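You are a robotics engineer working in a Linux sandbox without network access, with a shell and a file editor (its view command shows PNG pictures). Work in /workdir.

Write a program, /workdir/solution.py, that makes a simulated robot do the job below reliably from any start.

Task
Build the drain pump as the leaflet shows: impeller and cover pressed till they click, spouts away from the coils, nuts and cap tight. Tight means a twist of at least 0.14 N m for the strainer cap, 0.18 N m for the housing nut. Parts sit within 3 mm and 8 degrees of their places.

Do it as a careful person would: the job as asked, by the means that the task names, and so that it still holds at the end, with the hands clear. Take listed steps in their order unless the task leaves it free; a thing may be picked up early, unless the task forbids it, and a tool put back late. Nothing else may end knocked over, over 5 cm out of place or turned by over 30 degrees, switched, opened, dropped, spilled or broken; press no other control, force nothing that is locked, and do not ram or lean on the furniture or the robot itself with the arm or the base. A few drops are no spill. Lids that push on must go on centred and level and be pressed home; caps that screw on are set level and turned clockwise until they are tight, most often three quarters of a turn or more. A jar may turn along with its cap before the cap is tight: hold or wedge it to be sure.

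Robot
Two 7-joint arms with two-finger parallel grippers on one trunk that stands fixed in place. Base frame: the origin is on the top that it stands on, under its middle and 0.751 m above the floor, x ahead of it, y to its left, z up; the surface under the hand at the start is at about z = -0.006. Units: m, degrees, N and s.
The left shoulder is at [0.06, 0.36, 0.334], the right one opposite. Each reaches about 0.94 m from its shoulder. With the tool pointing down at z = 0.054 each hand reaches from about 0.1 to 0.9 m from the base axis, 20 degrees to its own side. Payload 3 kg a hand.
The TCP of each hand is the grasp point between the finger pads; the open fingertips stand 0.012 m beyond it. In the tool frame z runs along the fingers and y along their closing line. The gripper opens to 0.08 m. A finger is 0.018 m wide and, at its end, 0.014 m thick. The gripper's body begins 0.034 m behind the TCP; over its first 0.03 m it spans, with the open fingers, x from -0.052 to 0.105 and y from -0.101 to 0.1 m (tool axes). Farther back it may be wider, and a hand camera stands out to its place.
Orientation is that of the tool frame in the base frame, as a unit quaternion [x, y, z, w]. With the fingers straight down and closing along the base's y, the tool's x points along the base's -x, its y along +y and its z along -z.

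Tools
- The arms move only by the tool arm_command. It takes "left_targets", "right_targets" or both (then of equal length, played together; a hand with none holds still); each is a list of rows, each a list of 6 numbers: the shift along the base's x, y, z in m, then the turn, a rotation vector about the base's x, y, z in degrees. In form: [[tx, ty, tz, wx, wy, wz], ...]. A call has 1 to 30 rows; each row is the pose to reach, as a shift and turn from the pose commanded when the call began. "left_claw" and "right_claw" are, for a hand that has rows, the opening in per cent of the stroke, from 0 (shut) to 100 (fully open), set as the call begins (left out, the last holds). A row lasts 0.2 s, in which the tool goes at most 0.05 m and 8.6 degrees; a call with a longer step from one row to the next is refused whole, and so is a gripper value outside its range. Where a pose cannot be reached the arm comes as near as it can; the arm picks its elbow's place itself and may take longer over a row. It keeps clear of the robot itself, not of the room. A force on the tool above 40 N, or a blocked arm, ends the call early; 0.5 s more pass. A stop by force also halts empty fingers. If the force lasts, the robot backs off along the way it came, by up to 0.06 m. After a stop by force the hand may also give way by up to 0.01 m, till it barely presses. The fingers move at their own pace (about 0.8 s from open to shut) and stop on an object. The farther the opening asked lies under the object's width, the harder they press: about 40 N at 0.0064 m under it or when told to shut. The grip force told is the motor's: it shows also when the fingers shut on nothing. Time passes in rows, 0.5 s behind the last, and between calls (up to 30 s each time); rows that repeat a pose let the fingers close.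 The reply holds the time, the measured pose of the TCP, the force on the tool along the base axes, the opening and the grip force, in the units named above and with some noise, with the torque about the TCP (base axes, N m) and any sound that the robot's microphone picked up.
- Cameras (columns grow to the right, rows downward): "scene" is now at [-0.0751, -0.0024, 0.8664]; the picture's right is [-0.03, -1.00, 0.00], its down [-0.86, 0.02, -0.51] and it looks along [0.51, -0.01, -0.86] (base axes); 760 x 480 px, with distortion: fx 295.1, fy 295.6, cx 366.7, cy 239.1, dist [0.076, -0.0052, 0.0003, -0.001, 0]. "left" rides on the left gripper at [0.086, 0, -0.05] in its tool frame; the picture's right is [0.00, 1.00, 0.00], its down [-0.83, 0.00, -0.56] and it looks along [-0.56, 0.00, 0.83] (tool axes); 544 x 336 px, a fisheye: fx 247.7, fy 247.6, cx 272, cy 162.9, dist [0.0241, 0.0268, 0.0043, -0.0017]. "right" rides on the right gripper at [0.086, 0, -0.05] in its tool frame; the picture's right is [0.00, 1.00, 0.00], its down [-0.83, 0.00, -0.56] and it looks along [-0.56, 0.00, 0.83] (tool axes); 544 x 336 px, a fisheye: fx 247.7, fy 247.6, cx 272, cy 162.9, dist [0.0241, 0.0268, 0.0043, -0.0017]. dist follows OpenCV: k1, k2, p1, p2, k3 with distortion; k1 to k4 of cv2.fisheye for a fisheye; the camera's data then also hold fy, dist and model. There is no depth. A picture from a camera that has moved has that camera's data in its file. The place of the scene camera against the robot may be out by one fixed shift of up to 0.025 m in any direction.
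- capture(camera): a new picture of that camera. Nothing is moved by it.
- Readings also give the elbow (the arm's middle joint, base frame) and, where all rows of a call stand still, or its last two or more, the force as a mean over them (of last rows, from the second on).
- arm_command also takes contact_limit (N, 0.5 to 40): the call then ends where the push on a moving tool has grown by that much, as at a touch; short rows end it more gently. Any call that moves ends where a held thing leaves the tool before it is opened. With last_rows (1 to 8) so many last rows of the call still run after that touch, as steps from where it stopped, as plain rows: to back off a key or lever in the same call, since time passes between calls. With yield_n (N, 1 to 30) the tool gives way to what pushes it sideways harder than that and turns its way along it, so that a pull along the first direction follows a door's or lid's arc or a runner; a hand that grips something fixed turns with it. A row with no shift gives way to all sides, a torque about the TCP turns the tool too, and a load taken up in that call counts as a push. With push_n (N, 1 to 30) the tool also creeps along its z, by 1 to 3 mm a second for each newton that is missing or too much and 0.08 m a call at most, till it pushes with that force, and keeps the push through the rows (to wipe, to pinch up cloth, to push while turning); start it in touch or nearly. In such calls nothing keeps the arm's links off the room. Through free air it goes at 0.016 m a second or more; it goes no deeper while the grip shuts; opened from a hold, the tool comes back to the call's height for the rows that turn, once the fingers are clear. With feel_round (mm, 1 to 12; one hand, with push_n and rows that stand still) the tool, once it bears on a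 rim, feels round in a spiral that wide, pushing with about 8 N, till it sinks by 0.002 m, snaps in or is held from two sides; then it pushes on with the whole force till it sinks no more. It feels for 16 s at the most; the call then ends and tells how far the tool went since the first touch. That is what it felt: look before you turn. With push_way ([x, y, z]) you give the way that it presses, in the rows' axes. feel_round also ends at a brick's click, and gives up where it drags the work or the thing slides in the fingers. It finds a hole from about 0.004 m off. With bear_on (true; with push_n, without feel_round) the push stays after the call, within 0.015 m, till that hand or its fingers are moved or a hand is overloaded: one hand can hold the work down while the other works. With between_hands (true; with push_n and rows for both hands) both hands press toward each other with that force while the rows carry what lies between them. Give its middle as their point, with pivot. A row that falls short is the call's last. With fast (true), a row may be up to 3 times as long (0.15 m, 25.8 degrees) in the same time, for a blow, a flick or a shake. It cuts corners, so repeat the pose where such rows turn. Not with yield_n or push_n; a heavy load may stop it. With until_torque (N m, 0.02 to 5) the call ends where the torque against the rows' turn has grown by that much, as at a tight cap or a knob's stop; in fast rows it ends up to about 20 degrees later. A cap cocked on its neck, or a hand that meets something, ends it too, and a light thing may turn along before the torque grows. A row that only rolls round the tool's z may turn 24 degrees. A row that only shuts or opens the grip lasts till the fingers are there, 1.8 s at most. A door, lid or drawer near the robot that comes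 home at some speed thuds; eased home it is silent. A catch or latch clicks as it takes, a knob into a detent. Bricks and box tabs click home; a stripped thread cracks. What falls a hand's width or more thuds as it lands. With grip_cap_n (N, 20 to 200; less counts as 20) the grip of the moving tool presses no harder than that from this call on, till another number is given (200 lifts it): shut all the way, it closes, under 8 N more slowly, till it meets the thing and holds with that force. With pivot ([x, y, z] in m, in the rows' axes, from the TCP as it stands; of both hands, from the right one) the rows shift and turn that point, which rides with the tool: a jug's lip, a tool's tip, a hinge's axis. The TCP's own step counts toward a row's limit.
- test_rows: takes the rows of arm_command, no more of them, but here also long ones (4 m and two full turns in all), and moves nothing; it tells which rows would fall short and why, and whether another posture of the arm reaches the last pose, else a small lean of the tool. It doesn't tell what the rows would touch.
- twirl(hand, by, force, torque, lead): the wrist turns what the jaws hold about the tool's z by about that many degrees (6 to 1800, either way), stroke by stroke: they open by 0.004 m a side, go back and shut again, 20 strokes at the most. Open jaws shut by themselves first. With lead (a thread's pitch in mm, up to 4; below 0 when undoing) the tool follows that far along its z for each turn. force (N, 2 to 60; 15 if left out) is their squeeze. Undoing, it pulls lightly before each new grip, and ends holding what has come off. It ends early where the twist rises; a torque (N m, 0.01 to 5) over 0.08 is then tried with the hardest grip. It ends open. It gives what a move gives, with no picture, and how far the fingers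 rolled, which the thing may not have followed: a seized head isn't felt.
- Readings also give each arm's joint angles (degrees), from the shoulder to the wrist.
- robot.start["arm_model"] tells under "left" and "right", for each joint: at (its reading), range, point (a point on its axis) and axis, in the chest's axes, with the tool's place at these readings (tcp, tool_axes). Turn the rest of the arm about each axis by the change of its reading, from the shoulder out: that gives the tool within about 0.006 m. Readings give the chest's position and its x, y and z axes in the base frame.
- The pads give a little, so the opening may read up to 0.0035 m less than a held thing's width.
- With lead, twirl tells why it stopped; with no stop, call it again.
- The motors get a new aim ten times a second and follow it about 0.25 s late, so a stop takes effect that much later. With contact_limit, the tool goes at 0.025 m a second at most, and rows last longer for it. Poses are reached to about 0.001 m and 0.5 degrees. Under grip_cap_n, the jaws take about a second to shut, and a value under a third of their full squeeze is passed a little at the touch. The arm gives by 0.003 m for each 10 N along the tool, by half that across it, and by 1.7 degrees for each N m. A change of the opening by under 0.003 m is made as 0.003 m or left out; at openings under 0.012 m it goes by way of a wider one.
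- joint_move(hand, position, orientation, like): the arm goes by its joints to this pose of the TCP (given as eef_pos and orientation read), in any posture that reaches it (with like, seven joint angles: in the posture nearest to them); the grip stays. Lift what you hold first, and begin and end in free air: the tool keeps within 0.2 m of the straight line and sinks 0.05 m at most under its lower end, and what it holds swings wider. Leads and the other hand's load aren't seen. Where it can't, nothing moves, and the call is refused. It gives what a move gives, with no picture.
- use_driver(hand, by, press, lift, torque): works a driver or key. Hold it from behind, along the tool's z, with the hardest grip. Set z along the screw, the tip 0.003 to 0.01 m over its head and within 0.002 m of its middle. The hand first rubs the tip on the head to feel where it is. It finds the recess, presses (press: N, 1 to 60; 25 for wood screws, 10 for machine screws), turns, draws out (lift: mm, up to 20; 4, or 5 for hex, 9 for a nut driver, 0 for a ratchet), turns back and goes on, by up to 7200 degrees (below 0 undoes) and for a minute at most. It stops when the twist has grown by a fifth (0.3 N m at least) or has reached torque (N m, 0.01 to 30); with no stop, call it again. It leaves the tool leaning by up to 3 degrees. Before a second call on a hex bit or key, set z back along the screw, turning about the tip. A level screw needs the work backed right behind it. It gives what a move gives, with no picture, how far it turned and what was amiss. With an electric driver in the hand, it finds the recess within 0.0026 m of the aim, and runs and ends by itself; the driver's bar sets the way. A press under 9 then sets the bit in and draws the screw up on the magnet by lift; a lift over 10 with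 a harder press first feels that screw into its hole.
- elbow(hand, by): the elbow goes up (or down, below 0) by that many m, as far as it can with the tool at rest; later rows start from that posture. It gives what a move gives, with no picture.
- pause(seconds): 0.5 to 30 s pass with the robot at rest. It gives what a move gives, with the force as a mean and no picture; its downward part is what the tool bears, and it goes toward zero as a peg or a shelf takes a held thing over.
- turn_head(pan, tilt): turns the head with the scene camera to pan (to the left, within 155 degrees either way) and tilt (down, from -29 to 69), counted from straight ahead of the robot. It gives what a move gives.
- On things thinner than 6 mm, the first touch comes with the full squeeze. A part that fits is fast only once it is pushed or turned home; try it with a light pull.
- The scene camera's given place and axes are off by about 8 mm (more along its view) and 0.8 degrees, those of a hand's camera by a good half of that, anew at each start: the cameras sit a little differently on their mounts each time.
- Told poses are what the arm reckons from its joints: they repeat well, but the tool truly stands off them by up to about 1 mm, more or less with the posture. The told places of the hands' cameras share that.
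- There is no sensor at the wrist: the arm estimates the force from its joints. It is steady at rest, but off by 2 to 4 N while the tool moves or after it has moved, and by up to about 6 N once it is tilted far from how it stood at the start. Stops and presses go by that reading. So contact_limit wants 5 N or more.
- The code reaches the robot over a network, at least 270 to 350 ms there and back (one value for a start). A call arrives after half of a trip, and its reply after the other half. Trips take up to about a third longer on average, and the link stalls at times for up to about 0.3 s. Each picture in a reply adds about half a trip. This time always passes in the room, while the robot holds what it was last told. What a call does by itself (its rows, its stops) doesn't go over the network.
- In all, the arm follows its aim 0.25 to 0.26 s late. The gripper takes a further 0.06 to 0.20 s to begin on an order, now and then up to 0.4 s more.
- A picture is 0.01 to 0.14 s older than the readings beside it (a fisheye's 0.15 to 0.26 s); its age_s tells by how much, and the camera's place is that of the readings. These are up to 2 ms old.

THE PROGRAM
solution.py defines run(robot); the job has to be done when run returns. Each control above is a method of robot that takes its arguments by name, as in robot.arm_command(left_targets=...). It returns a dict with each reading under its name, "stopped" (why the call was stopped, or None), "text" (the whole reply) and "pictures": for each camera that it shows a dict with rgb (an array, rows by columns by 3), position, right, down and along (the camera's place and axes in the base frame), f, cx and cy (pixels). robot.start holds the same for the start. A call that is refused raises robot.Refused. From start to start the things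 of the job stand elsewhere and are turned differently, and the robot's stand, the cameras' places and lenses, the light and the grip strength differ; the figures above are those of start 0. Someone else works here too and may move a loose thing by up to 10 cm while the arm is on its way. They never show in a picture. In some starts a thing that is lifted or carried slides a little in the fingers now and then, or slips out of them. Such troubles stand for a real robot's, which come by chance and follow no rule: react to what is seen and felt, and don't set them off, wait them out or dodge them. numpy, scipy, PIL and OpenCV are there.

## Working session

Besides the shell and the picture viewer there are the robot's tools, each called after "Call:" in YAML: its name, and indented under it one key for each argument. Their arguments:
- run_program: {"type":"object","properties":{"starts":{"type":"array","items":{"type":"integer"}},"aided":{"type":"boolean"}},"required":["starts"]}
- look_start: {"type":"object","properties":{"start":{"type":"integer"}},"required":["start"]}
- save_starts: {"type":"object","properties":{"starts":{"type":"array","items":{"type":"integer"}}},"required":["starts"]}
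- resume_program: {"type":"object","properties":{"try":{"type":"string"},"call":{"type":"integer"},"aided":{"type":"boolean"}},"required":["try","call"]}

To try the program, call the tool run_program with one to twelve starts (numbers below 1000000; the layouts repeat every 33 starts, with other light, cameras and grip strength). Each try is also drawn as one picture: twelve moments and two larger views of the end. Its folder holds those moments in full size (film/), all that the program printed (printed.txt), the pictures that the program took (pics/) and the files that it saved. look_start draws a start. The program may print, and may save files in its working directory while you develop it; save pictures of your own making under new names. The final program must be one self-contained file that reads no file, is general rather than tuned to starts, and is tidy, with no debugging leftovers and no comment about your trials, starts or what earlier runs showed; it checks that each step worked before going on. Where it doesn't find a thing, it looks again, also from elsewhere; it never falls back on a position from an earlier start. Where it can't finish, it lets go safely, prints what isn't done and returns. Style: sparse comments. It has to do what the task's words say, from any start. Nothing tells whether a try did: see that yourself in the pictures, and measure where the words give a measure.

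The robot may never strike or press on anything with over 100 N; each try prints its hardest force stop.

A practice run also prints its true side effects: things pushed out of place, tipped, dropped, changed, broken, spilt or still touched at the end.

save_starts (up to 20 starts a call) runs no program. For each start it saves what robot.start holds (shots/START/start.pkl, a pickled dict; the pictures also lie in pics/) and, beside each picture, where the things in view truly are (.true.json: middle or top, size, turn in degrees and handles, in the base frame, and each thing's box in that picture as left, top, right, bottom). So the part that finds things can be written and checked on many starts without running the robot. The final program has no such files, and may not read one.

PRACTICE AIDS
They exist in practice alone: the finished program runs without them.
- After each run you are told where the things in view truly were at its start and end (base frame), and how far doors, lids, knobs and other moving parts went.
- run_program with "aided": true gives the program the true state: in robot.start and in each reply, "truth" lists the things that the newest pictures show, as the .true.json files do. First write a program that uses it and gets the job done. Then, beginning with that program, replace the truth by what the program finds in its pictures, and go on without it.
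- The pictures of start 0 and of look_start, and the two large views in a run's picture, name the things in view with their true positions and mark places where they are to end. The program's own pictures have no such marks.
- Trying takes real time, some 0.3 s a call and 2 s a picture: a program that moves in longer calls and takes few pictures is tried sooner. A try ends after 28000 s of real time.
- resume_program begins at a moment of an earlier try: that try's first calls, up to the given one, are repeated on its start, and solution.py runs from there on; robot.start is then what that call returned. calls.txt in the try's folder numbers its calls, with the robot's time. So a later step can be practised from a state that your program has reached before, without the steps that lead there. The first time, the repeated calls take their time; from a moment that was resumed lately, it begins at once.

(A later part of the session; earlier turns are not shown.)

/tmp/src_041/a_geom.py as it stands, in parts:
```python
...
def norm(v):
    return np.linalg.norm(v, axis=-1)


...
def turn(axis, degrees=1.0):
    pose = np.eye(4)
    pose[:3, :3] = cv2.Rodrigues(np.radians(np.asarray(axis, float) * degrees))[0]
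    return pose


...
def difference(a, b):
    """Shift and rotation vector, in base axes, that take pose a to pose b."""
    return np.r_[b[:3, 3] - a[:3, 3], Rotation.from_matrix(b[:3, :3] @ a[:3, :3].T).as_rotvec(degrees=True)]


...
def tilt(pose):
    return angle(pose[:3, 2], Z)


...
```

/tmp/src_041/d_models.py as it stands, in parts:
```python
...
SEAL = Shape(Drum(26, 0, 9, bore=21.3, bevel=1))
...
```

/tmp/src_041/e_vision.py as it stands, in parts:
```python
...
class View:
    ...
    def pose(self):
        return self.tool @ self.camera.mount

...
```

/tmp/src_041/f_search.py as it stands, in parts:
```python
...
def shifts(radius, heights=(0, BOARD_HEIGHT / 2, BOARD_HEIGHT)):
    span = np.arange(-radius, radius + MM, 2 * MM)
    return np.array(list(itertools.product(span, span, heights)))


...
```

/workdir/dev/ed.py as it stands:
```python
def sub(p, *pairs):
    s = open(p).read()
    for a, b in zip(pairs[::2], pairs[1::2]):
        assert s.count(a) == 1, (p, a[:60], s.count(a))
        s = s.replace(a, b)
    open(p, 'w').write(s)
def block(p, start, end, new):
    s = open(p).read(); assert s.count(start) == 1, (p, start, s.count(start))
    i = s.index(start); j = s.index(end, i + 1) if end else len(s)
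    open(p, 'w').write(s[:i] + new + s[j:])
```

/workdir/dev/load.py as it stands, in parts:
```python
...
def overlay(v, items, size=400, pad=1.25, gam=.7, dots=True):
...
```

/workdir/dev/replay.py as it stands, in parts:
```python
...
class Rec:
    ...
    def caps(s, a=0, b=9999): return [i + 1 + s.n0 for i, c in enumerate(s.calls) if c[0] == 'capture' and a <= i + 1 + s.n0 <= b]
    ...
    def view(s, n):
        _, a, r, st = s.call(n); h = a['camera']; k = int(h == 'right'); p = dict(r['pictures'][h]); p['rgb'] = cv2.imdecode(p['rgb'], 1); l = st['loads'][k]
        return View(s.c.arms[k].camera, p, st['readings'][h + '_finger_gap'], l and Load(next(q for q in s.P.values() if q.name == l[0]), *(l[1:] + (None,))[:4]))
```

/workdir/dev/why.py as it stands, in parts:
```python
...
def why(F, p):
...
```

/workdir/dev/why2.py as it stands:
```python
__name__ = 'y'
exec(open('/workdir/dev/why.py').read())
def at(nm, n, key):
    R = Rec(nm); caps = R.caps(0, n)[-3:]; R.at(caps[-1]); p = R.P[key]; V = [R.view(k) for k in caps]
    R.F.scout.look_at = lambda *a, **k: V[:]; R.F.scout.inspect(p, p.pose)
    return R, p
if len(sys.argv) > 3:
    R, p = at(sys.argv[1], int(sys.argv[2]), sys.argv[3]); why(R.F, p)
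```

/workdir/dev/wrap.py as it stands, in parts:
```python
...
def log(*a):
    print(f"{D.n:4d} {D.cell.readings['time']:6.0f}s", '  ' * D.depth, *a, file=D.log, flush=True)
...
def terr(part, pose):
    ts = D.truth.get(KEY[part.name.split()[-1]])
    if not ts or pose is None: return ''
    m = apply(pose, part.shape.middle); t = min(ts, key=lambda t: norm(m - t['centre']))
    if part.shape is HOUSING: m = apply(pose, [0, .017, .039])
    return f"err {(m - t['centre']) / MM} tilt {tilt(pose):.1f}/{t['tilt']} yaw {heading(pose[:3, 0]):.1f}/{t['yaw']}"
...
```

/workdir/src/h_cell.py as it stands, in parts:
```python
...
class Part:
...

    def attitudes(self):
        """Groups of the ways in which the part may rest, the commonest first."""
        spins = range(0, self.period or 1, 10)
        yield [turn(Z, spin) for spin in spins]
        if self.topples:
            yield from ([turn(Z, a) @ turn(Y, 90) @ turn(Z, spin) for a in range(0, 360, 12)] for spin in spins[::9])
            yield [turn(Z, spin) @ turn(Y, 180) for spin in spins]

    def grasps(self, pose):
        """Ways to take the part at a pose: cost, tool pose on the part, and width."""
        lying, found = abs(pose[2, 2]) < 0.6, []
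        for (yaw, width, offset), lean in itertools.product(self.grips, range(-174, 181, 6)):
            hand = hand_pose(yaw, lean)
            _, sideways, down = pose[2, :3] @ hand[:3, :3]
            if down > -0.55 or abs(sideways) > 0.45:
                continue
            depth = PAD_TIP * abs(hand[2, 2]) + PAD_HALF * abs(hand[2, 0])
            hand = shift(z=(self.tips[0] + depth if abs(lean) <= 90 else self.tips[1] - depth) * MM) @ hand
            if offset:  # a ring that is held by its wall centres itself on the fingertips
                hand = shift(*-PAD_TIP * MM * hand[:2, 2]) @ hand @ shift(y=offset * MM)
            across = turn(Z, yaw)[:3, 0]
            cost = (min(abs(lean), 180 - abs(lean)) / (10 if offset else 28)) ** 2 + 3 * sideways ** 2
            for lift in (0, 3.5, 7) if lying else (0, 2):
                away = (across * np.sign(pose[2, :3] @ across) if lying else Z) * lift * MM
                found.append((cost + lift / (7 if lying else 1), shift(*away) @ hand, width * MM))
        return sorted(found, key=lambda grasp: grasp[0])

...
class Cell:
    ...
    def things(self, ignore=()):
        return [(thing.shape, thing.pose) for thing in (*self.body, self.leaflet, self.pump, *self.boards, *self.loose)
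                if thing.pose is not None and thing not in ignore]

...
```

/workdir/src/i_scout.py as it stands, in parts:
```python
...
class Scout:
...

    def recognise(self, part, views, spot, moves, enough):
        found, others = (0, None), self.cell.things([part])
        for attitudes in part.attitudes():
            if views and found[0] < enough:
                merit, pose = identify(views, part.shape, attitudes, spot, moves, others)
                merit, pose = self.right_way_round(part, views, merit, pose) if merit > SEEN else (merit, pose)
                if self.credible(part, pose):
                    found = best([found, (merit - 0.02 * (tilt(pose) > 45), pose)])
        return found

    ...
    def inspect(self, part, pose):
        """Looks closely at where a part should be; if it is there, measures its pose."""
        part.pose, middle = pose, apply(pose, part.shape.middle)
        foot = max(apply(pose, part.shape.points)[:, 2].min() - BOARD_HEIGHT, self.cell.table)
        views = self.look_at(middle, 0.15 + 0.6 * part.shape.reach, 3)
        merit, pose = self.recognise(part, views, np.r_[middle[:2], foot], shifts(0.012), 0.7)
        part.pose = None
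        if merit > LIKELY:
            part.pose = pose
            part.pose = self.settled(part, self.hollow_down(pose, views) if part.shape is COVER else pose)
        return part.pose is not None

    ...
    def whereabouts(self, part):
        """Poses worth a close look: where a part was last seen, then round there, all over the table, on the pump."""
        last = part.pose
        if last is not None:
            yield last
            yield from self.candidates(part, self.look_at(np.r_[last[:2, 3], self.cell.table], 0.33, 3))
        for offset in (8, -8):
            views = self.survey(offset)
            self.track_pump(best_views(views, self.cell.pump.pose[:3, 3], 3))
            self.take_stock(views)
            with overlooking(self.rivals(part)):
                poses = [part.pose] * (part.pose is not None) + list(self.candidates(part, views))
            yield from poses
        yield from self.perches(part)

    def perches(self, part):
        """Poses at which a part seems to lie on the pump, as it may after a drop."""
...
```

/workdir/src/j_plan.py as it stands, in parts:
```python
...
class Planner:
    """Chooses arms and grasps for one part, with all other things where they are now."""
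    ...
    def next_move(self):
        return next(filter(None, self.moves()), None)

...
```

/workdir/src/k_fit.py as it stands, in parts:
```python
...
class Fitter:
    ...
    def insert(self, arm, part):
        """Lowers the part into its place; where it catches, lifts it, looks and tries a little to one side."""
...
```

Call:
run_program:
  starts: [176,179,183,184,185,186,187,188,189,190,191,192]
  aided: true

```text
start 176: the program ran to its end; ended at 2411 s after 1076 calls; force stops 0; side effects: none; picture: runs/043_start176/film.png
truly, at the start (base frame, m): pump motor middle [0.311, 0.139, 0.033], turned 142.0 degrees; magnet rotor middle [0.18, 0.311, 0.003], turned 74.0 degrees; brass bearing middle [0.496, 0.335, -0.001], turned -15.0 degrees; red pump seal middle [0.261, 0.471, 0.004], turned 172.0 degrees; pump housing middle [0.418, -0.234, 0.04], turned -144.0 degrees; blue strainer middle [0.21, 0.372, 0.022], turned -70.0 degrees; white impeller middle [0.417, 0.369, 0.01], turned 171.0 degrees; strainer cap middle [0.216, -0.072, 0.015], turned 116.0 degrees; housing nut middle [0.145, -0.176, 0.004], turned 11.0 degrees; housing nut middle [0.284, -0.189, 0.012], turned -3.0 degrees; yellow terminal cover middle [0.361, 0.467, 0.006], turned 39.0 degrees; pump leaflet middle [0.633, 0.068, 0.126], turned -100.0 degrees; rotor board middle [0.344, 0.361, 0.003], turned -100.0 degrees; housing board middle [0.32, -0.139, -0.003], turned -92.0 degrees
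truly, at the end (base frame, m): pump motor middle [0.312, 0.139, 0.033], turned 142.0 degrees; pump housing middle [0.294, 0.116, 0.092], turned 142.0 degrees; strainer cap middle [0.305, 0.13, 0.133], turned 131.0 degrees; housing nut middle [0.353, 0.092, 0.07], turned 66.0 degrees; housing nut middle [0.255, 0.167, 0.07], turned 85.0 degrees; yellow terminal cover middle [0.341, 0.178, 0.046], turned 142.0 degrees
rotor: its place is out of reach with this grasp
rotor: it was not found
rotor: the fingers did not close on it properly
seal: it is not home
seal: it is not home
seal: it is not home

start 179: the program ran to its end; ended at 1655 s after 777 calls; force stops 0; side effects: none; picture: runs/043_start179/film.png
truly, at the start (base frame, m): pump motor middle [0.308, -0.219, 0.038], turned 83.0 degrees; magnet rotor middle [0.47, -0.048, 0.008], turned 91.0 degrees; brass bearing middle [0.414, 0.178, 0.004], turned -161.0 degrees; red pump seal middle [0.302, 0.106, 0.011], turned 92.0 degrees; pump housing middle [0.501, -0.527, 0.045], turned 38.0 degrees; blue strainer middle [0.418, 0.036, 0.031], turned -123.0 degrees; white impeller middle [0.286, -0.044, 0.015], turned -36.0 degrees; strainer cap middle [0.487, -0.358, 0.019], turned 122.0 degrees; housing nut middle [0.259, -0.501, 0.009], turned 115.0 degrees; housing nut middle [0.199, -0.489, 0.009], turned 3.0 degrees; yellow terminal cover middle [0.207, 0.033, 0.015], turned -92.0 degrees; pump leaflet middle [0.642, -0.065, 0.131], turned -85.0 degrees; housing board middle [0.411, -0.476, 0.002], turned -68.0 degrees; rotor board middle [0.305, 0.025, 0.008], turned -89.0 degrees
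truly, at the end (base frame, m): pump motor middle [0.307, -0.22, 0.038], turned 82.0 degrees; pump housing middle [0.279, -0.216, 0.097], turned 82.0 degrees; strainer cap middle [0.296, -0.219, 0.139], turned 139.0 degrees; housing nut middle [0.303, -0.156, 0.075], turned 152.0 degrees; housing nut middle [0.287, -0.279, 0.075], turned -21.0 degrees; yellow terminal cover middle [0.356, -0.226, 0.051], turned 83.0 degrees
rotor: lifting it was stopped
seal: it is not home
terminal cover: lifting it was stopped

start 183: the program ran to its end; ended at 1500 s after 684 calls; force stops 0; side effects: none; picture: runs/043_start183/film.png
truly, at the start (base frame, m): pump motor middle [0.334, 0.117, 0.037], turned -53.0 degrees; magnet rotor middle [0.34, 0.287, 0.038], turned -109.0 degrees; brass bearing middle [0.442, 0.273, 0.003], turned 55.0 degrees; red pump seal middle [0.295, 0.346, 0.009], turned 8.0 degrees; pump housing middle [0.418, -0.09, 0.044], turned -68.0 degrees; blue strainer middle [0.286, 0.261, 0.03], turned 129.0 degrees; white impeller middle [0.393, 0.377, 0.014], turned 152.0 degrees; strainer cap middle [0.309, -0.152, 0.019], turned 95.0 degrees; housing nut middle [0.076, -0.187, 0.008], turned 7.0 degrees; housing nut middle [0.298, -0.247, 0.016], turned 123.0 degrees; yellow terminal cover middle [0.27, 0.449, 0.006], turned 13.0 degrees; pump leaflet middle [0.622, 0.087, 0.129], turned -89.0 degrees; rotor board middle [0.301, 0.33, 0.007], turned -89.0 degrees
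truly, at the end (base frame, m): pump motor middle [0.335, 0.117, 0.037], turned -54.0 degrees; pump housing middle [0.358, 0.135, 0.096], turned -54.0 degrees; strainer cap middle [0.345, 0.125, 0.137], turned 72.0 degrees; housing nut middle [0.381, 0.074, 0.074], turned -79.0 degrees; housing nut middle [0.309, 0.175, 0.074], turned -6.0 degrees; yellow terminal cover middle [0.296, 0.089, 0.05], turned -54.0 degrees

start 184: the program ran to its end; ended at 1810 s after 824 calls; force stops 0; side effects: none; picture: runs/043_start184/film.png
truly, at the start (base frame, m): pump motor middle [0.264, 0.224, 0.039], turned 154.0 degrees; magnet rotor middle [0.343, 0.491, 0.04], turned 138.0 degrees; brass bearing middle [0.318, 0.419, 0.013], turned -173.0 degrees; red pump seal middle [0.282, 0.498, 0.011], turned -173.0 degrees; pump housing middle [0.42, -0.118, 0.046], turned -110.0 degrees; blue strainer middle [0.457, 0.4, 0.016], turned 94.0 degrees; white impeller middle [0.413, 0.56, 0.012], turned 171.0 degrees; strainer cap middle [0.227, 0.019, 0.021], turned -50.0 degrees; housing nut middle [0.157, -0.141, 0.012], turned 101.0 degrees; housing nut middle [0.236, -0.112, 0.018], turned -45.0 degrees; yellow terminal cover middle [0.197, 0.555, 0.016], turned 86.0 degrees; pump leaflet middle [0.594, 0.199, 0.131], turned -89.0 degrees; rotor board middle [0.282, 0.481, 0.009], turned -86.0 degrees
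truly, at the end (base frame, m): pump motor middle [0.259, 0.221, 0.039], turned 151.0 degrees; pump housing middle [0.245, 0.196, 0.098], turned 150.0 degrees; strainer cap middle [0.253, 0.211, 0.139], turned -42.0 degrees; housing nut middle [0.306, 0.18, 0.076], turned 17.0 degrees; housing nut middle [0.198, 0.241, 0.076], turned -82.0 degrees; yellow terminal cover middle [0.282, 0.264, 0.052], turned -29.0 degrees
rotor: lifting it was stopped

start 185: the program ran to its end; ended at 1750 s after 845 calls; force stops 0; side effects: none; picture: runs/043_start185/film.png
truly, at the start (base frame, m): pump motor middle [0.346, -0.079, 0.04], turned -174.0 degrees; magnet rotor middle [0.327, 0.054, 0.041], turned 27.0 degrees; brass bearing middle [0.419, 0.142, 0.012], turned -117.0 degrees; red pump seal middle [0.326, 0.159, 0.012], turned 29.0 degrees; pump housing middle [0.445, -0.427, 0.047], turned -81.0 degrees; blue strainer middle [0.146, 0.163, 0.025], turned -13.0 degrees; white impeller middle [0.415, 0.043, 0.017], turned 74.0 degrees; strainer cap middle [0.334, -0.406, 0.022], turned -146.0 degrees; housing nut middle [0.237, -0.462, 0.019], turned 26.0 degrees; housing nut middle [0.256, -0.402, 0.019], turned -55.0 degrees; yellow terminal cover middle [0.213, 0.243, 0.009], turned 77.0 degrees; pump leaflet middle [0.604, -0.039, 0.132], turned -81.0 degrees; housing board middle [0.332, -0.391, 0.004], turned -81.0 degrees; rotor board middle [0.295, 0.123, 0.01], turned -85.0 degrees
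truly, at the end (base frame, m): pump motor middle [0.345, -0.08, 0.04], turned -174.0 degrees; pump housing middle [0.348, -0.11, 0.099], turned -174.0 degrees; strainer cap middle [0.346, -0.093, 0.14], turned -156.0 degrees; housing nut middle [0.285, -0.098, 0.077], turned -180.0 degrees; yellow terminal cover middle [0.341, -0.031, 0.053], turned -175.0 degrees
seal: lifting it was stopped
terminal cover: the hand met something on its way to it

start 186: the program ran to its end; ended at 1571 s after 715 calls; force stops 0; side effects: none; picture: runs/043_start186/film.png
truly, at the start (base frame, m): pump motor middle [0.288, 0.175, 0.033], turned 10.0 degrees; magnet rotor middle [0.504, 0.358, 0.003], turned -125.0 degrees; brass bearing middle [0.218, 0.601, -0.001], turned -80.0 degrees; red pump seal middle [0.295, 0.593, 0.003], turned 79.0 degrees; pump housing middle [0.435, -0.031, 0.04], turned 36.0 degrees; blue strainer middle [0.429, 0.494, 0.026], turned 153.0 degrees; white impeller middle [0.362, 0.398, 0.01], turned 46.0 degrees; strainer cap middle [0.244, 0.031, 0.015], turned -97.0 degrees; housing nut middle [0.184, -0.093, 0.004], turned 59.0 degrees; housing nut middle [0.294, -0.049, 0.012], turned -52.0 degrees; yellow terminal cover middle [0.362, 0.569, 0.01], turned 109.0 degrees; pump leaflet middle [0.655, 0.276, 0.125], turned -91.0 degrees; rotor board middle [0.358, 0.484, 0.003], turned -92.0 degrees; housing board middle [0.337, -0.031, -0.003], turned -91.0 degrees
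truly, at the end (base frame, m): pump motor middle [0.288, 0.174, 0.033], turned 12.0 degrees; pump housing middle [0.282, 0.203, 0.092], turned 12.0 degrees; strainer cap middle [0.286, 0.186, 0.133], turned -52.0 degrees; housing nut middle [0.346, 0.199, 0.07], turned 87.0 degrees; housing nut middle [0.225, 0.174, 0.07], turned 37.0 degrees; yellow terminal cover middle [0.298, 0.126, 0.046], turned 12.0 degrees

start 187: the program ran to its end; ended at 1563 s after 716 calls; force stops 0; side effects: none; picture: runs/043_start187/film.png
truly, at the start (base frame, m): pump motor middle [0.364, -0.205, 0.034], turned -178.0 degrees; magnet rotor middle [0.478, 0.09, 0.003], turned 95.0 degrees; brass bearing middle [0.347, 0.188, 0.0], turned -94.0 degrees; red pump seal middle [0.343, 0.087, 0.006], turned -25.0 degrees; pump housing middle [0.304, -0.595, 0.034], turned -175.0 degrees; blue strainer middle [0.408, 0.156, 0.027], turned -165.0 degrees; white impeller middle [0.464, 0.023, 0.006], turned 142.0 degrees; strainer cap middle [0.495, -0.314, 0.013], turned -170.0 degrees; housing nut middle [0.253, -0.506, 0.005], turned -13.0 degrees; housing nut middle [0.336, -0.498, 0.013], turned -63.0 degrees; yellow terminal cover middle [0.226, 0.176, 0.003], turned 25.0 degrees; housing board middle [0.409, -0.439, -0.002], turned -82.0 degrees; pump leaflet middle [0.66, -0.164, 0.126], turned -86.0 degrees; rotor board middle [0.32, 0.06, 0.004], turned -85.0 degrees
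truly, at the end (base frame, m): pump motor middle [0.364, -0.206, 0.034], turned -177.0 degrees; pump housing middle [0.366, -0.236, 0.093], turned -177.0 degrees; strainer cap middle [0.365, -0.219, 0.134], turned -123.0 degrees; housing nut middle [0.427, -0.215, 0.071], turned -14.0 degrees; housing nut middle [0.303, -0.221, 0.071], turned -34.0 degrees; yellow terminal cover middle [0.362, -0.157, 0.047], turned -177.0 degrees

start 188: the program ran to its end; ended at 1600 s after 730 calls; force stops 0; side effects: none; picture: runs/043_start188/film.png
truly, at the start (base frame, m): pump motor middle [0.337, 0.069, 0.03], turned -95.0 degrees; magnet rotor middle [0.398, 0.262, 0.031], turned 12.0 degrees; brass bearing middle [0.386, 0.325, 0.004], turned 95.0 degrees; red pump seal middle [0.316, 0.398, 0.003], turned -126.0 degrees; pump housing middle [0.472, -0.141, 0.036], turned 87.0 degrees; blue strainer middle [0.394, 0.387, 0.023], turned -140.0 degrees; white impeller middle [0.313, 0.263, 0.007], turned 54.0 degrees; strainer cap middle [0.261, -0.097, 0.013], turned 82.0 degrees; housing nut middle [0.183, -0.213, 0.001], turned 163.0 degrees; housing nut middle [0.26, -0.255, 0.009], turned 170.0 degrees; yellow terminal cover middle [0.243, 0.332, 0.007], turned 126.0 degrees; pump leaflet middle [0.641, 0.038, 0.123], turned -84.0 degrees; housing board middle [0.343, -0.177, -0.006], turned -87.0 degrees; rotor board middle [0.293, 0.317, 0.0], turned -98.0 degrees
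truly, at the end (base frame, m): pump motor middle [0.336, 0.067, 0.03], turned -95.0 degrees; pump housing middle [0.365, 0.065, 0.089], turned -94.0 degrees; strainer cap middle [0.348, 0.066, 0.131], turned -107.0 degrees; housing nut middle [0.343, 0.004, 0.067], turned -145.0 degrees; housing nut middle [0.353, 0.128, 0.067], turned -75.0 degrees; yellow terminal cover middle [0.288, 0.071, 0.043], turned -95.0 degrees

start 189: the program ran to its end; ended at 1445 s after 680 calls; force stops 0; side effects: none; picture: runs/043_start189/film.png
truly, at the start (base frame, m): pump motor middle [0.286, -0.199, 0.036], turned -129.0 degrees; magnet rotor middle [0.423, 0.193, 0.029], turned -109.0 degrees; brass bearing middle [0.172, 0.083, 0.002], turned -73.0 degrees; red pump seal middle [0.211, 0.024, 0.009], turned 84.0 degrees; pump housing middle [0.477, -0.395, 0.043], turned 3.0 degrees; blue strainer middle [0.353, -0.023, 0.029], turned -162.0 degrees; white impeller middle [0.448, -0.031, 0.013], turned 158.0 degrees; strainer cap middle [0.35, -0.412, 0.019], turned -88.0 degrees; housing nut middle [0.252, -0.514, 0.015], turned -88.0 degrees; housing nut middle [0.237, -0.562, 0.007], turned -61.0 degrees; yellow terminal cover middle [0.269, 0.103, 0.013], turned 178.0 degrees; housing board middle [0.361, -0.459, 0.0], turned -80.0 degrees; pump leaflet middle [0.653, -0.142, 0.129], turned -83.0 degrees; rotor board middle [0.329, 0.051, 0.006], turned -88.0 degrees
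truly, at the end (base frame, m): pump motor middle [0.285, -0.197, 0.036], turned -129.0 degrees; pump housing middle [0.307, -0.215, 0.095], turned -129.0 degrees; strainer cap middle [0.294, -0.204, 0.137], turned -97.0 degrees; housing nut middle [0.255, -0.253, 0.073], turned -144.0 degrees; housing nut middle [0.334, -0.157, 0.073], turned 22.0 degrees; yellow terminal cover middle [0.247, -0.166, 0.049], turned 50.0 degrees

start 190: the program ran to its end; ended at 1786 s after 774 calls; force stops 0; side effects: none; picture: runs/043_start190/film.png
truly, at the start (base frame, m): pump motor middle [0.391, 0.216, 0.03], turned -133.0 degrees; magnet rotor middle [0.507, 0.529, 0.031], turned -38.0 degrees; brass bearing middle [0.24, 0.453, -0.004], turned -146.0 degrees; red pump seal middle [0.423, 0.514, 0.003], turned -141.0 degrees; pump housing middle [0.416, -0.195, 0.031], turned -173.0 degrees; blue strainer middle [0.297, 0.381, 0.023], turned -103.0 degrees; white impeller middle [0.507, 0.449, 0.007], turned 65.0 degrees; strainer cap middle [0.252, 0.055, 0.01], turned -136.0 degrees; housing nut middle [0.153, -0.064, 0.001], turned -18.0 degrees; housing nut middle [0.222, -0.116, 0.009], turned 174.0 degrees; yellow terminal cover middle [0.334, 0.543, 0.007], turned 174.0 degrees; pump leaflet middle [0.663, 0.235, 0.123], turned -94.0 degrees; rotor board middle [0.394, 0.446, 0.0], turned -96.0 degrees; housing board middle [0.348, -0.056, -0.006], turned -97.0 degrees
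truly, at the end (base frame, m): pump motor middle [0.39, 0.216, 0.03], turned -133.0 degrees; pump housing middle [0.411, 0.196, 0.089], turned -133.0 degrees; strainer cap middle [0.398, 0.208, 0.131], turned 176.0 degrees; housing nut middle [0.442, 0.253, 0.067], turned -3.0 degrees; housing nut middle [0.357, 0.162, 0.067], turned 116.0 degrees; yellow terminal cover middle [0.355, 0.249, 0.043], turned -133.0 degrees
first housing nut: it is no longer where it was

start 191: the program ran to its end; ended at 3676 s after 1579 calls; force stops 1, the hardest at 40 N; side effects: none; picture: runs/043_start191/film.png
truly, at the start (base frame, m): pump motor middle [0.242, -0.209, 0.032], turned 92.0 degrees; magnet rotor middle [0.391, -0.089, 0.025], turned 9.0 degrees; brass bearing middle [0.432, 0.131, 0.002], turned -55.0 degrees; red pump seal middle [0.336, 0.152, 0.004], turned 47.0 degrees; pump housing middle [0.407, -0.437, 0.039], turned -126.0 degrees; blue strainer middle [0.178, 0.025, 0.025], turned -146.0 degrees; white impeller middle [0.416, 0.058, 0.009], turned -61.0 degrees; strainer cap middle [0.237, -0.401, 0.014], turned -90.0 degrees; housing nut middle [0.194, -0.535, 0.011], turned -68.0 degrees; housing nut middle [0.091, -0.518, 0.003], turned 111.0 degrees; yellow terminal cover middle [0.186, 0.125, 0.009], turned -158.0 degrees; pump leaflet middle [0.606, -0.263, 0.124], turned -91.0 degrees; rotor board middle [0.298, 0.075, 0.002], turned -91.0 degrees
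truly, at the end (base frame, m): pump motor middle [0.241, -0.208, 0.032], turned 92.0 degrees; brass bearing middle [0.228, -0.209, 0.058], turned -118.0 degrees; red pump seal middle [0.22, -0.214, 0.071], turned 53.0 degrees; pump housing middle [0.407, -0.437, 0.039], turned -126.0 degrees; blue strainer middle [0.178, 0.025, 0.025], turned -146.0 degrees; white impeller middle [0.228, -0.209, 0.075], turned -133.0 degrees; strainer cap middle [0.237, -0.401, 0.014], turned -90.0 degrees; housing nut middle [0.194, -0.535, 0.011], turned -68.0 degrees; housing nut middle [0.091, -0.518, 0.003], turned 111.0 degrees; yellow terminal cover middle [0.186, 0.125, 0.009], turned -158.0 degrees
seal: the arm did not arrive: stopped (left hand): the held thing left the tool; the commanded pose is now the measured one
seal: it was not found
seal: it was not found
seal: it was not found
seal: it was not found
seal: it was not found
seal: it was not found
seal: it was not found
seal: it was not found
seal: it was not found
seal: it was not found
seal: it was not found
seal: it was not found
seal: it was not found
Stopped: the seal could not be fitted. Not done: seal, housing, first housing nut, second housing nut, strainer, strainer cap, terminal cover.

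start 192: the program ran to its end; ended at 1731 s after 809 calls; force stops 0; side effects: none; picture: runs/043_start192/film.png
truly, at the start (base frame, m): pump motor middle [0.253, -0.215, 0.039], turned 72.0 degrees; magnet rotor middle [0.341, 0.012, 0.04], turned -37.0 degrees; brass bearing middle [0.401, 0.137, 0.005], turned -56.0 degrees; red pump seal middle [0.208, 0.058, 0.011], turned -25.0 degrees; pump housing middle [0.358, -0.41, 0.046], turned -37.0 degrees; blue strainer middle [0.337, 0.139, 0.024], turned -106.0 degrees; white impeller middle [0.317, -0.068, 0.016], turned -107.0 degrees; strainer cap middle [0.214, -0.437, 0.021], turned -118.0 degrees; housing nut middle [0.215, -0.549, 0.018], turned 22.0 degrees; housing nut middle [0.136, -0.592, 0.011], turned 106.0 degrees; yellow terminal cover middle [0.25, 0.138, 0.008], turned -172.0 degrees; pump leaflet middle [0.581, -0.221, 0.131], turned -91.0 degrees; rotor board middle [0.29, 0.02, 0.009], turned -90.0 degrees
truly, at the end (base frame, m): pump motor middle [0.252, -0.214, 0.039], turned 73.0 degrees; pump housing middle [0.224, -0.205, 0.098], turned 73.0 degrees; strainer cap middle [0.241, -0.21, 0.139], turned -90.0 degrees; housing nut middle [0.222, -0.269, 0.076], turned 43.0 degrees; housing nut middle [0.259, -0.151, 0.076], turned 60.0 degrees; yellow terminal cover middle [0.298, -0.228, 0.052], turned 72.0 degrees
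```

```bash
cd /workdir; for s in 176 179 183 184 185 186 187 188 189 190 192; do echo -n "$s: "; grep DONE runs/043_start$s/log.txt | sed 's/.*DONE \(.*\) TRUE on pump \[\(.*\)\] home.* tilt \([0-9]*\) yaw \([-0-9.]*\).*/\2 t\3/' | awk '{printf "%s/%s ", $3, $4}'; echo; done; grep -n "======== seal" runs/043_start191/log.txt; python3 dev/lg.py 043_191 180 420 v | grep -v "refine\|see_load\|recognise -> [^s]\|strainer" | head -70 | cut -c1-170; grep -n "force on the tool is\|above 40\|40 N" runs/043_start191/log.txt | head -3 | cut -c1-300
```

```text
176: 20./t0 60./t1 74./t0 61.5/t3 60./t0 66.17/t0 66.17/t0 101./t0 125.5/t0 44./t0 
179: 20./t0 60./t0 74./t0 61.5/t1 60./t0 66.17/t0 66.17/t0 101./t0 126.5/t0 44./t0 
183: 20./t0 60./t0 74./t0 61.5/t3 60./t0 66.17/t0 66.17/t0 101./t0 125.5/t0 44./t0 
184: 20./t0 60./t0 74./t0 59.5/t0 60./t0 66.17/t0 66.17/t0 101./t0 125.5/t0 44./t0 
185: 20./t0 60./t0 74./t0 61.5/t3 60./t0 66.17/t0 66.17/t0 101./t0 125.5/t0 44./t0 
186: 20./t0 60./t1 74./t0 60.5/t2 60./t0 66.18/t0 66.18/t0 101./t0 125.5/t0 44./t0 
187: 20./t0 60./t0 74./t0 60.5/t3 60./t0 66.17/t0 66.17/t0 101./t0 125.5/t0 44./t0 
188: 20./t0 60./t0 74./t0 60.5/t1 60./t0 66.18/t0 66.18/t0 101./t0 126.5/t0 44./t0 
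189: 20./t0 60./t0 74./t0 60.5/t1 60./t0 66.17/t0 66.17/t0 101./t0 126.5/t0 44./t0 
190: 20./t0 60./t0 74./t0 61.5/t3 60./t0 66.18/t0 66.18/t0 101./t0 126.5/t0 44./t0 
192: 20./t0 60./t0 74./t0 60.5/t2 60./t0 66.17/t0 66.17/t0 101./t0 125.5/t0 44./t0 
193: 204    410s  install ======== seal
180  l 5 [0 0 41.5 0 0 0.] {} at [0.4 0.0 133.8] F [2.3 1.6 0.0] Tz -0.0 gap 0.0435 0.1
182  l 3 [6.2 -21.8 52.7 4.8 1.4 -0.5] {} at [-21.9 -5.3 186.2] F [1.7 0.7 -3.4] Tz 0.1 gap 0.0435 0.0
185  l 20 [-1.1 14.8 1.5 -7.8 15.8 -113.8] {} at [-6.8 -4.8 187.5] F [1.2 2.1 0.0] Tz 0.0 gap 0.0435 0.1
187  l 5 [-0.9 3.2 1.0 -4.0 5.2 -28.5] {} at [-3.1 -4.1 188.4] F [0.2 2.4 -0.5] Tz 0.0 gap 0.0435 0.0
188 follow_pump -> 2 pump err [-0.49 -0.3 -0.04 -0.1]
188 review -> 2.1 err [-0.09 0.14 0.74] tilt 0.8/0 yaw 107.0/-133.0 TRUE on pump [-0.55 0.53 75.] home 74 tilt 0 yaw 135.0
188 press
189  l 1 [0 0 0 0 0 0.] {claw: 0.0} at [-3.4 -4.6 188.5] F [0.0 2.5 -0.5] Tz 0.0 gap 0.0 31.6
191  l 9 [0 -0 -43 0 -0 0.] {cl: 8} at [-0.2 0.5 109.3] F [0.9 1.4 -0.8] Tz -0.0 gap 0.0 30.7
192  l 28 [0 0 -22 -0 0 -0.] {cl: 14} at [-1.0 0.7 105.2] F [1.6 0.9 0.6] Tz -0.1 gap 0.0 30.6 TOUCH16 
193  l 1 [0.4 0.9 2.0 0.0 -0.0 -0.0] {} at [0.7 -0.4 106.2] F [0.9 0.9 0.8] Tz -0.0 gap 0.0 31.1
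194  l 26 [0 0 -20 0 -0 0.] {cl: 22} at [-0.0 -0.4 104.0] F [-0.2 0.7 1.1] Tz -0.0 gap 0.0 31.4 TOUCH19 heard: snap
195  l 1 [-0.7 -0.0 3.2 0.0 -0.0 -0.0] {} at [0.7 0.2 106.8] F [-0.2 1.9 -1.8] Tz -0.0 gap 0.0 31.5
196  l 5 [-0 0 45 -0 0 -0.] {} at [0.7 0.1 152.2] F [-0.4 1.5 -1.5] Tz -0.0 gap 0.0 31.1
198  l 3 [6.2 -21.3 32.7 4.7 1.4 -0.4] {} at [-20.2 -5.4 184.7] F [-0.2 2.9 -1.8] Tz 0.0 gap 0.0 31.0
201  l 20 [-1.2 15.4 1.8 -8.4 16.2 -117.8] {} at [-5.0 -5.0 186.1] F [-0.4 1.6 0.3] Tz 0.1 gap 0.0 30.7
203  l 4 [-0.8 2.6 0.6 -3.4 4.5 -24.5] {} at [-2.8 -3.9 186.9] F [-0.5 2.7 -0.7] Tz 0.0 gap 0.0 30.6
204 follow_pump -> 2 pump err [-0.4 -0.3 -0.04 -0.12]
204 review -> 1.1 err [0.4 0.15 0.78] tilt 0.9/0 yaw 106.8/-133.0 TRUE on pump [-0.55 0.53 74.] home 74 tilt 0 yaw 135.0
204 install -> DONE impeller TRUE on pump [-0.55 0.53 74.] home 74 tilt 0 yaw 135.0
204 install ======== seal
210 recognise -> seal 3 0.78 err [-0.07 0.09 0.09] tilt 0.8/0 yaw -0.0/47.0
210 inspect -> True err [-0.07 0.09 0.09] tilt 0.0/0 yaw 0.0/47.0
210 next_move -> left cost 3.5 lean 6 direct
210 take
211  l 1 [0 0 0 0 0 0.] {claw: 25.0} at [352.2 139.4 98.1] F [0.6 2.8 0.1] Tz 0.0 gap 0.0198 0.1
214  l 10 [-0.4 -0.5 -45 -0 -0 0.] {cl: 8} at [357.9 156.2 15.3] F [1.0 3.0 0.5] Tz -0.0 gap 0.0198 0.1
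215  l 1 [0 0 0 0 0 0.] {claw: 0.0} at [357.9 156.2 15.2] F [1.1 3.0 0.6] Tz -0.0 gap 0.0051 40.1
217  l 5 [0.4 0.5 45 0 0 -0.] {} at [358.7 156.6 60.6] F [-0.4 0.7 -0.3] Tz -0.0 gap 0.0051 40.3
217 take -> err [-0.84 -0.08 0.45] tilt 0.3/0 yaw -0.2/49.0
217 insert
217 hover
218  joint_move stopped (left hand): the held thing left the tool; the commanded pose is now the measured one
218 hover TROUBLE the arm did not arrive: stopped (left hand): the held thing left the tool; the commanded pose is now the measured one
218 insert TROUBLE the arm did not arrive: stopped (left hand): the held thing left the tool; the commanded pose is now the measured one
218 recover
219  l 1 [0 0 0 0 0 0.] {claw: 11.3} at [6.0 -23.9 140.0] F [-0.2 0.6 -1.6] Tz -0.0 gap 0.0099 0.0
226  r 4 [0 0 -64.6 -0 0 -0.] {} at [321.3 -218.2 45.5] F [-0.5 -0.4 2.1] Tz 0.1 gap 0.0 0.0
229  r 4 [0.8 0.1 64.6 0.0 -0.0 -0.1] {} at [321.8 -217.5 110.5] F [1.2 2.4 0.4] Tz 0.4 gap 0.0 0.0
237 follow_pump -> 3 pump err [-0.4 0.01 -0.04 -0.07]
237 review -> None err [-0.69 -0.25 1.12] tilt 39.4/39 yaw -136.5/53.0 TRUE on pump [-5.26 8.7 74.5] home 60 tilt 39 yaw -39.0
241  l 18 [-21.8 -1.4 2.2 -8.5 -17.1 -95.2] {} at [1.1 10.5 175.7] F [-1.3 2.3 0.3] Tz -0.0 gap 0.0099 0.0
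244 recognise -> seal 3 0.43 err [1.35 1.79 -13.75] tilt 3.4/39 yaw -0.0/53.0
244 inspect -> False
248  l 10 [8.6 -103.4 47.6 0 -0 -48.] {} at [330.8 -297.4 260.6] F [0.3 2.3 -1.2] Tz 0.1 gap 0.0099 0.0
249 recognise -> seal 2 0.27 err [-62.92 53.32 -67.69] tilt 1.1/39 yaw 0.0/53.0
249 recognise -> seal 2 0.25 err [-65.48 57.55 -78.81] tilt 20.0/39 yaw 0.3/53.0
249 recognise -> seal 2 0.00
249 recognise -> seal 2 0.00
249 recognise -> seal 2 0.00
249 recognise -> seal 2 0.00
249 recognise -> seal 1 0.40 err [173.8 205.67 -67.8] tilt 13.5/39 yaw 5.1/53.0
249 recognise -> seal 2 0.00
249 recognise -> seal 1 0.42 err [174.16 208.1 -69.51] tilt 15.3/39 yaw 0.6/53.0
249 recognise -> seal 2 0.00
249 recognise -> seal 1 0.00
249 recognise -> seal 1 0.00
251  l 20 [46.9 168.5 -175.3 28.7 -47.2 91.6] {} at [378.2 -128.8 86.] F [-0.7 0.5 -1.3] Tz 0.1 gap 0.0099 0.0
253  l 4 [8.7 47.2 -25.9 5.6 -17.2 16.1] {} at [386.8 -81.4 58.7] F [-1.4 0.6 -3.4] Tz -0.0 gap 0.0099 0.1
256  l 10 [14.2 55.6 35.6 -40.0 -4.4 23.0] {} at [400.8 -25.9 95.] F [0.3 3.0 -1.1] Tz 0.1 gap 0.0099 0.0
259 recognise -> seal 3 0.00
259 inspect -> False
265 recognise -> seal 3 0.00
265 inspect -> False
265 survey 8
301 follow_pump -> 3 pump err [-0.63 -0.4 -0.04 -0.11]
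301 recognise -> seal 3 0.37 err [-40.81 240.98 -49.26] tilt 29.5/39 yaw -1.5/53.0
301 recognise -> seal 3 0.00
301 recognise -> seal 3 0.30 err [149.89 246.95 -62.94] tilt 17.3/39 yaw 1.2/53.0
301 recognise -> seal 3 0.00
131: 152    317s      . l 28 [  0.   0. -22.  -0.   0.  -0.] {'contact_limit': 14} at [ 0.16  0.39 83.94] F [0.2, 2.7, 1.7] Tz 0.13 gap 0.0182 0.1 stopped in row 13 (left hand): the force on the tool passed its limit at 40 N (the readings are from after the stop); the commanded pose is now the measuException ignored on flushing sys.stdout:
BrokenPipeError: [Errno 32] Broken pipe
```

```bash
cd /workdir && python3 dev/lg.py 043_191 138 156 v | grep -v "refine\|see_load" | cut -c1-200; grep -n "limit at" runs/04*/log.txt runs/03[237]*/log.txt | cut -c1-230; python3 - <<'E'
import glob,re,collections
C=collections.Counter()
for f in sorted(glob.glob('/workdir/runs/03[237]_start*/log.txt')+glob.glob('/workdir/runs/04*_start*/log.txt')):
    s=open(f).read()
    if '======== bearing' not in s or 'DONE bearing' not in s: continue
    s=s[s.index('======== bearing'):s.index('DONE bearing')]
    r=re.findall(r'review -> (\S+) .*TRUE on pump \[\s*\S+\s+\S+\s+(\S+)\s*\] home 60 tilt (\d+)',s)
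    C[(tuple((x[1],x[2]) for x in r[-2:]), tuple(re.findall(r'heard: (\w+)',s)))]+=1
for k,v in C.most_common(): print(v,k)
E
```

```text
138  l 1 [0 0 -1.5 -0 -0 0.] {cl: 6} at [-0.4 0.0 106.0] F [-0.4 -0.5 -0.6] Tz 0.1 gap 0.0301 40.1
139  l 5 [0 0 -7.5 -0 -0 0.] {cl: 6} at [-1.2 -0.6 98.2] F [-1.1 1.0 -0.3] Tz 0.0 gap 0.0301 40.1
140  l 7 [0 0 -19.5 -0 -0 0.] {cl: 6} at [-1.2 -0.3 81.6] F [-1.8 3.3 0.4] Tz -0.1 gap 0.0301 39.7 TOUCH7 
141  l 2 [0 0 0 0 0 0.] {push_n: 6 feel_round: 2} at [0.5 1.1 78.2] F [0.0 0.5 -0.9] Tz -0.0 gap 0.0301 39.7 stopped in row 2 (left hand): it sank and bears again or is held from two sides; the comman
142  l 1 [0 0 0 0 0 0.] {cl: 6} at [0.6 1.1 78.2] F [-0.2 0.7 -1.2] Tz -0.0 gap 0.0301 40.0
142 sink -> -0.4
142 let_go
143  l 1 [0 0 0 0 0 0.] {claw: 51.3} at [0.6 1.1 78.2] F [0.0 0.7 -1.1] Tz -0.0 gap 0.0413 0.0
144  l 6 [0 0 56.5 0 0 0.] {} at [0.7 0.8 134.9] F [0.8 3.0 -0.4] Tz -0.1 gap 0.0413 0.0
148 follow_pump -> 2 pump err [-0.3 -0.22 -0.04 0.]
148 review -> 1.0 err [0.06 0.35 0.6] tilt 1.3/0 yaw 92.0/-118.0 TRUE on pump [-0.55 0.53 60.] home 60 tilt 0 yaw 150.0
148 press
149  l 1 [0 0 0 0 0 0.] {claw: 22.5} at [0.4 -5.2 166.6] F [0.2 2.5 0.1] Tz -0.0 gap 0.0182 0.0
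151  l 9 [0 -0 -43 0 -0 0.] {cl: 8} at [-0.2 0.4 88.2] F [1.0 3.3 -0.5] Tz -0.0 gap 0.0182 0.0
152  l 28 [0 0 -22 -0 0 -0.] {cl: 14} at [0.1 0.3 83.9] F [0.2 2.7 1.7] Tz 0.1 gap 0.0182 0.1 stopped in row 13 (left hand): the force on the tool passed its limit at 40 N (the readings are from after
153  l 1 [0.1 -0.1 2.2 -0.1 -0.0 0.0] {} at [0.2 0.1 85.9] F [0.4 2.1 0.8] Tz 0.1 gap 0.0182 0.1
154  l 5 [-0 0 45 -0 0 -0.] {} at [0.2 -0.1 130.8] F [1.0 2.7 0.6] Tz -0.0 gap 0.0182 0.1
runs/040_start163/log.txt:334: 301    602s        . joint_move stopped (left hand): the force on the tool passed its limit at 124 N (the readings are from after the stop); the commanded pose is now the measured one
runs/040_start163/log.txt:335: 301    602s      hover TROUBLE the arm did not arrive: stopped (left hand): the force on the tool passed its limit at 124 N (the readings are from after the stop); the commanded pose is now the measu
runs/040_start163/log.txt:336: 301    602s    insert TROUBLE the arm did not arrive: stopped (left hand): the force on the tool passed its limit at 124 N (the readings are from after the stop); the commanded pose is now the measur
runs/041_start177/log.txt:2237:2085   3926s      . l 4 [  0.    -0.   -64.29   0.     0.     0.  ] {} at [109.1   2.3  56.2] F [2.2, -2.0, 1.0] Tz 0.0 gap 0.0208 0.0 stopped in row 4 (left hand): the force on the tool passed its l
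runs/041_start179/log.txt:675: 647   1388s        . joint_move stopped (left hand): the force on the tool passed its limit at 57 N (the readings are from after the stop); the commanded pose is now the measured one
runs/041_start179/log.txt:676: 647   1388s      hover TROUBLE the arm did not arrive: stopped (left hand): the force on the tool passed its limit at 57 N (the readings are from after the stop); the commanded pose is now the measur
runs/041_start179/log.txt:677: 647   1388s    insert TROUBLE the arm did not arrive: stopped (left hand): the force on the tool passed its limit at 57 N (the readings are from after the stop); the commanded pose is now the measure
runs/041_start179/log.txt:719: 691   1477s        . joint_move stopped (right hand): the force on the tool passed its limit at 41 N (the readings are from after the stop); the commanded pose is now the measured one
runs/041_start179/log.txt:720: 691   1477s      hover TROUBLE the arm did not arrive: stopped (right hand): the force on the tool passed its limit at 41 N (the readings are from after the stop); the commanded pose is now the measu
runs/041_start179/log.txt:721: 691   1477s    insert TROUBLE the arm did not arrive: stopped (right hand): the force on the tool passed its limit at 41 N (the readings are from after the stop); the commanded pose is now the measur
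runs/041_start181/log.txt:124: 135    301s      . l 1 [-0.68  0.09  1.41  0.08 -0.08  0.03] {} at [-0.64  0.18 84.95] F [1.0, 1.3, 1.8] Tz -0.15 gap 0.0182 0.0 stopped in row 1 (left hand): the force on the tool passed its limit a
runs/043_start191/log.txt:131: 152    317s      . l 28 [  0.   0. -22.  -0.   0.  -0.] {'contact_limit': 14} at [ 0.16  0.39 83.94] F [0.2, 2.7, 1.7] Tz 0.13 gap 0.0182 0.1 stopped in row 13 (left hand): the force on the tool pass
20 ((('60.', '0'), ('60.', '0')), ())
6 ((('62.', '0'), ('60.', '0')), ())
5 ((('63.', '0'), ('60.', '0')), ())
5 ((('62.', '0'), ('60.', '1')), ())
4 ((('60.', '0'),), ())
4 ((('63.', '0'), ('61.', '0')), ())
4 ((('60.', '1'), ('60.', '0')), ())
3 ((('61.', '4'), ('60.', '0')), ())
3 ((('61.', '3'), ('60.', '0')), ())
2 ((('63.', '1'), ('61.', '0')), ())
2 ((('61.', '1'), ('60.', '0')), ())
1 ((('60.', '3'),), ())
1 ((('62.', '0'),), ())
1 ((('62.', '4'),), ())
1 ((('61.', '2'), ('61.', '0')), ())
1 ((('62.', '2'), ('60.', '0')), ())
1 ((('63.', '0'), ('60.', '1')), ())
1 ((('62.', '2'), ('60.', '1')), ())
1 ((('61.', '2'), ('60.', '0')), ())
1 ((('60.', '2'), ('60.', '1')), ())
```

```bash
cd /workdir && cat > /tmp/e4.py <<'E'
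import sys; sys.path.insert(0, '/workdir/dev')
from ed import *
block('/workdir/src/h_cell.py', '    def attitudes(self', '    def grasps(self', '''    def attitudes(self, propped):
        """Groups of the ways in which the part may rest, the commonest first; with propped, also against something."""
        spins = range(0, self.period or 1, 10)
        tilts = (0, 90, 180) + propped * (45, 135) if self.topples else (0,) + propped * (35, 70)
        for tipped in tilts:
            if tipped % 180:
                for spin in spins[::9]:
                    yield [turn(Z, yaw) @ turn(Y, tipped) @ turn(Z, spin) for yaw in range(0, 360, 12)]
            else:
                yield [turn(Z, spin) @ turn(Y, tipped) for spin in spins]

''')
sub('/workdir/src/i_scout.py', '''    def recognise(self, part, views, spot, moves, enough):
        found, others = (0, None), self.cell.things([part])
        for attitudes in part.attitudes():
''', '''    def recognise(self, part, views, spot, moves, enough, *guesses):
        found, others = (0, None), self.cell.things([part])
        upright, *toppled = part.attitudes(self.cell.setbacks > 0)
        for attitudes in (upright, *guesses, *toppled):
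''', "np.r_[middle[:2], foot], shifts(0.012), 0.7)", "np.r_[middle[:2], foot], shifts(0.012), 0.7, [pose])",
'''where a part was last seen, then round there, all over the table, on the pump."""
        last = part.pose
        if last is not None:
            yield last
''', '''where a part was last seen, then round there, then all over the table."""
        last = part.pose
        by_the_pump = last is not None and norm(difference(last, self.cell.pump.pose)[:2]) < 0.13
        if last is not None:
            yield last
            yield from self.perches(part) if by_the_pump else ()
''', '''        yield from self.perches(part)

''', '''        yield from () if by_the_pump else self.perches(part)

''')
E
python3 /tmp/e4.py; cat > /tmp/t6.py <<'E'
import sys
sys.argv=sys.argv[:1]; exec(open('/workdir/dev/why2.py').read()); R,p=at('043_191',244,'seal'); print(terr(p,p.pose)); R.c.setbacks=1
t=time.time(); m=Planner(R.F.scout,p).next_move(); print(time.time()-t, m and (m[0].cost, m[0].width, 180-tilt(p.pose@m[0].grasp), m[1] and tilt(m[1][0].pose)))
why(R.F,p)
V=[R.view(k) for k in R.caps(0,244)[-3:]]
cv2.imwrite('/tmp/a.png', np.hstack([overlay(v,[(SEAL,p.pose)],size=380,pad=2,dots=k==0) for k,v in enumerate(V)])[...,::-1])
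E
python3 /tmp/t6.py; python3 dev/lg.py 043_176 82 480 b | head -48 | cut -c1-150
```

```text
err [-0.62 -0.41  0.84] tilt 38.5/39 yaw -137.2/53.0
8.953507661819458 (np.float64(5.376725176080937), np.float64(0.051737846262199884), 0.00011459665253710227, 38.48727355527293)
seal [ 221.43 -212.51   68.31] axis [-0.46 -0.42  0.78] near: [('T', 1)]
   left {'hand': 1011, 'link': 5} []
   right {'hand': 1011, 'ik': 1, 'strain': 4} []
82 calibrate -> left True [-8.28 4.89 8.82 0.21 0.54 0.2] pump err [-0.37 0.05 -0.2 -0.33]
82 explore ->
82 install ======== rotor
89 next_move -> right cost 8.5 lean 117 STAGED
102 set_down
106 hover TROUBLE its place is out of reach with this grasp
106 set_down TROUBLE its place is out of reach with this grasp
106 recover
109 survey 8
153 inspect -> False
161 inspect -> False
168 inspect -> False
176 inspect -> False
176 survey -8
224 inspect -> False
232 inspect -> False
242 inspect -> False
250 inspect -> False
259 recover
259 survey 8
304 inspect -> False
314 inspect -> False
322 inspect -> False
331 inspect -> False
331 survey -8
382 next_move -> right cost 6.1 lean 30 direct
391 take TROUBLE the fingers did not close on it properly
391 recover
413 inspect -> False
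428 next_move -> right cost 13.8 lean 72 STAGED
444 set_down
462 next_move -> right cost 2.1 lean 12 direct
477 sink -> -0.3
```

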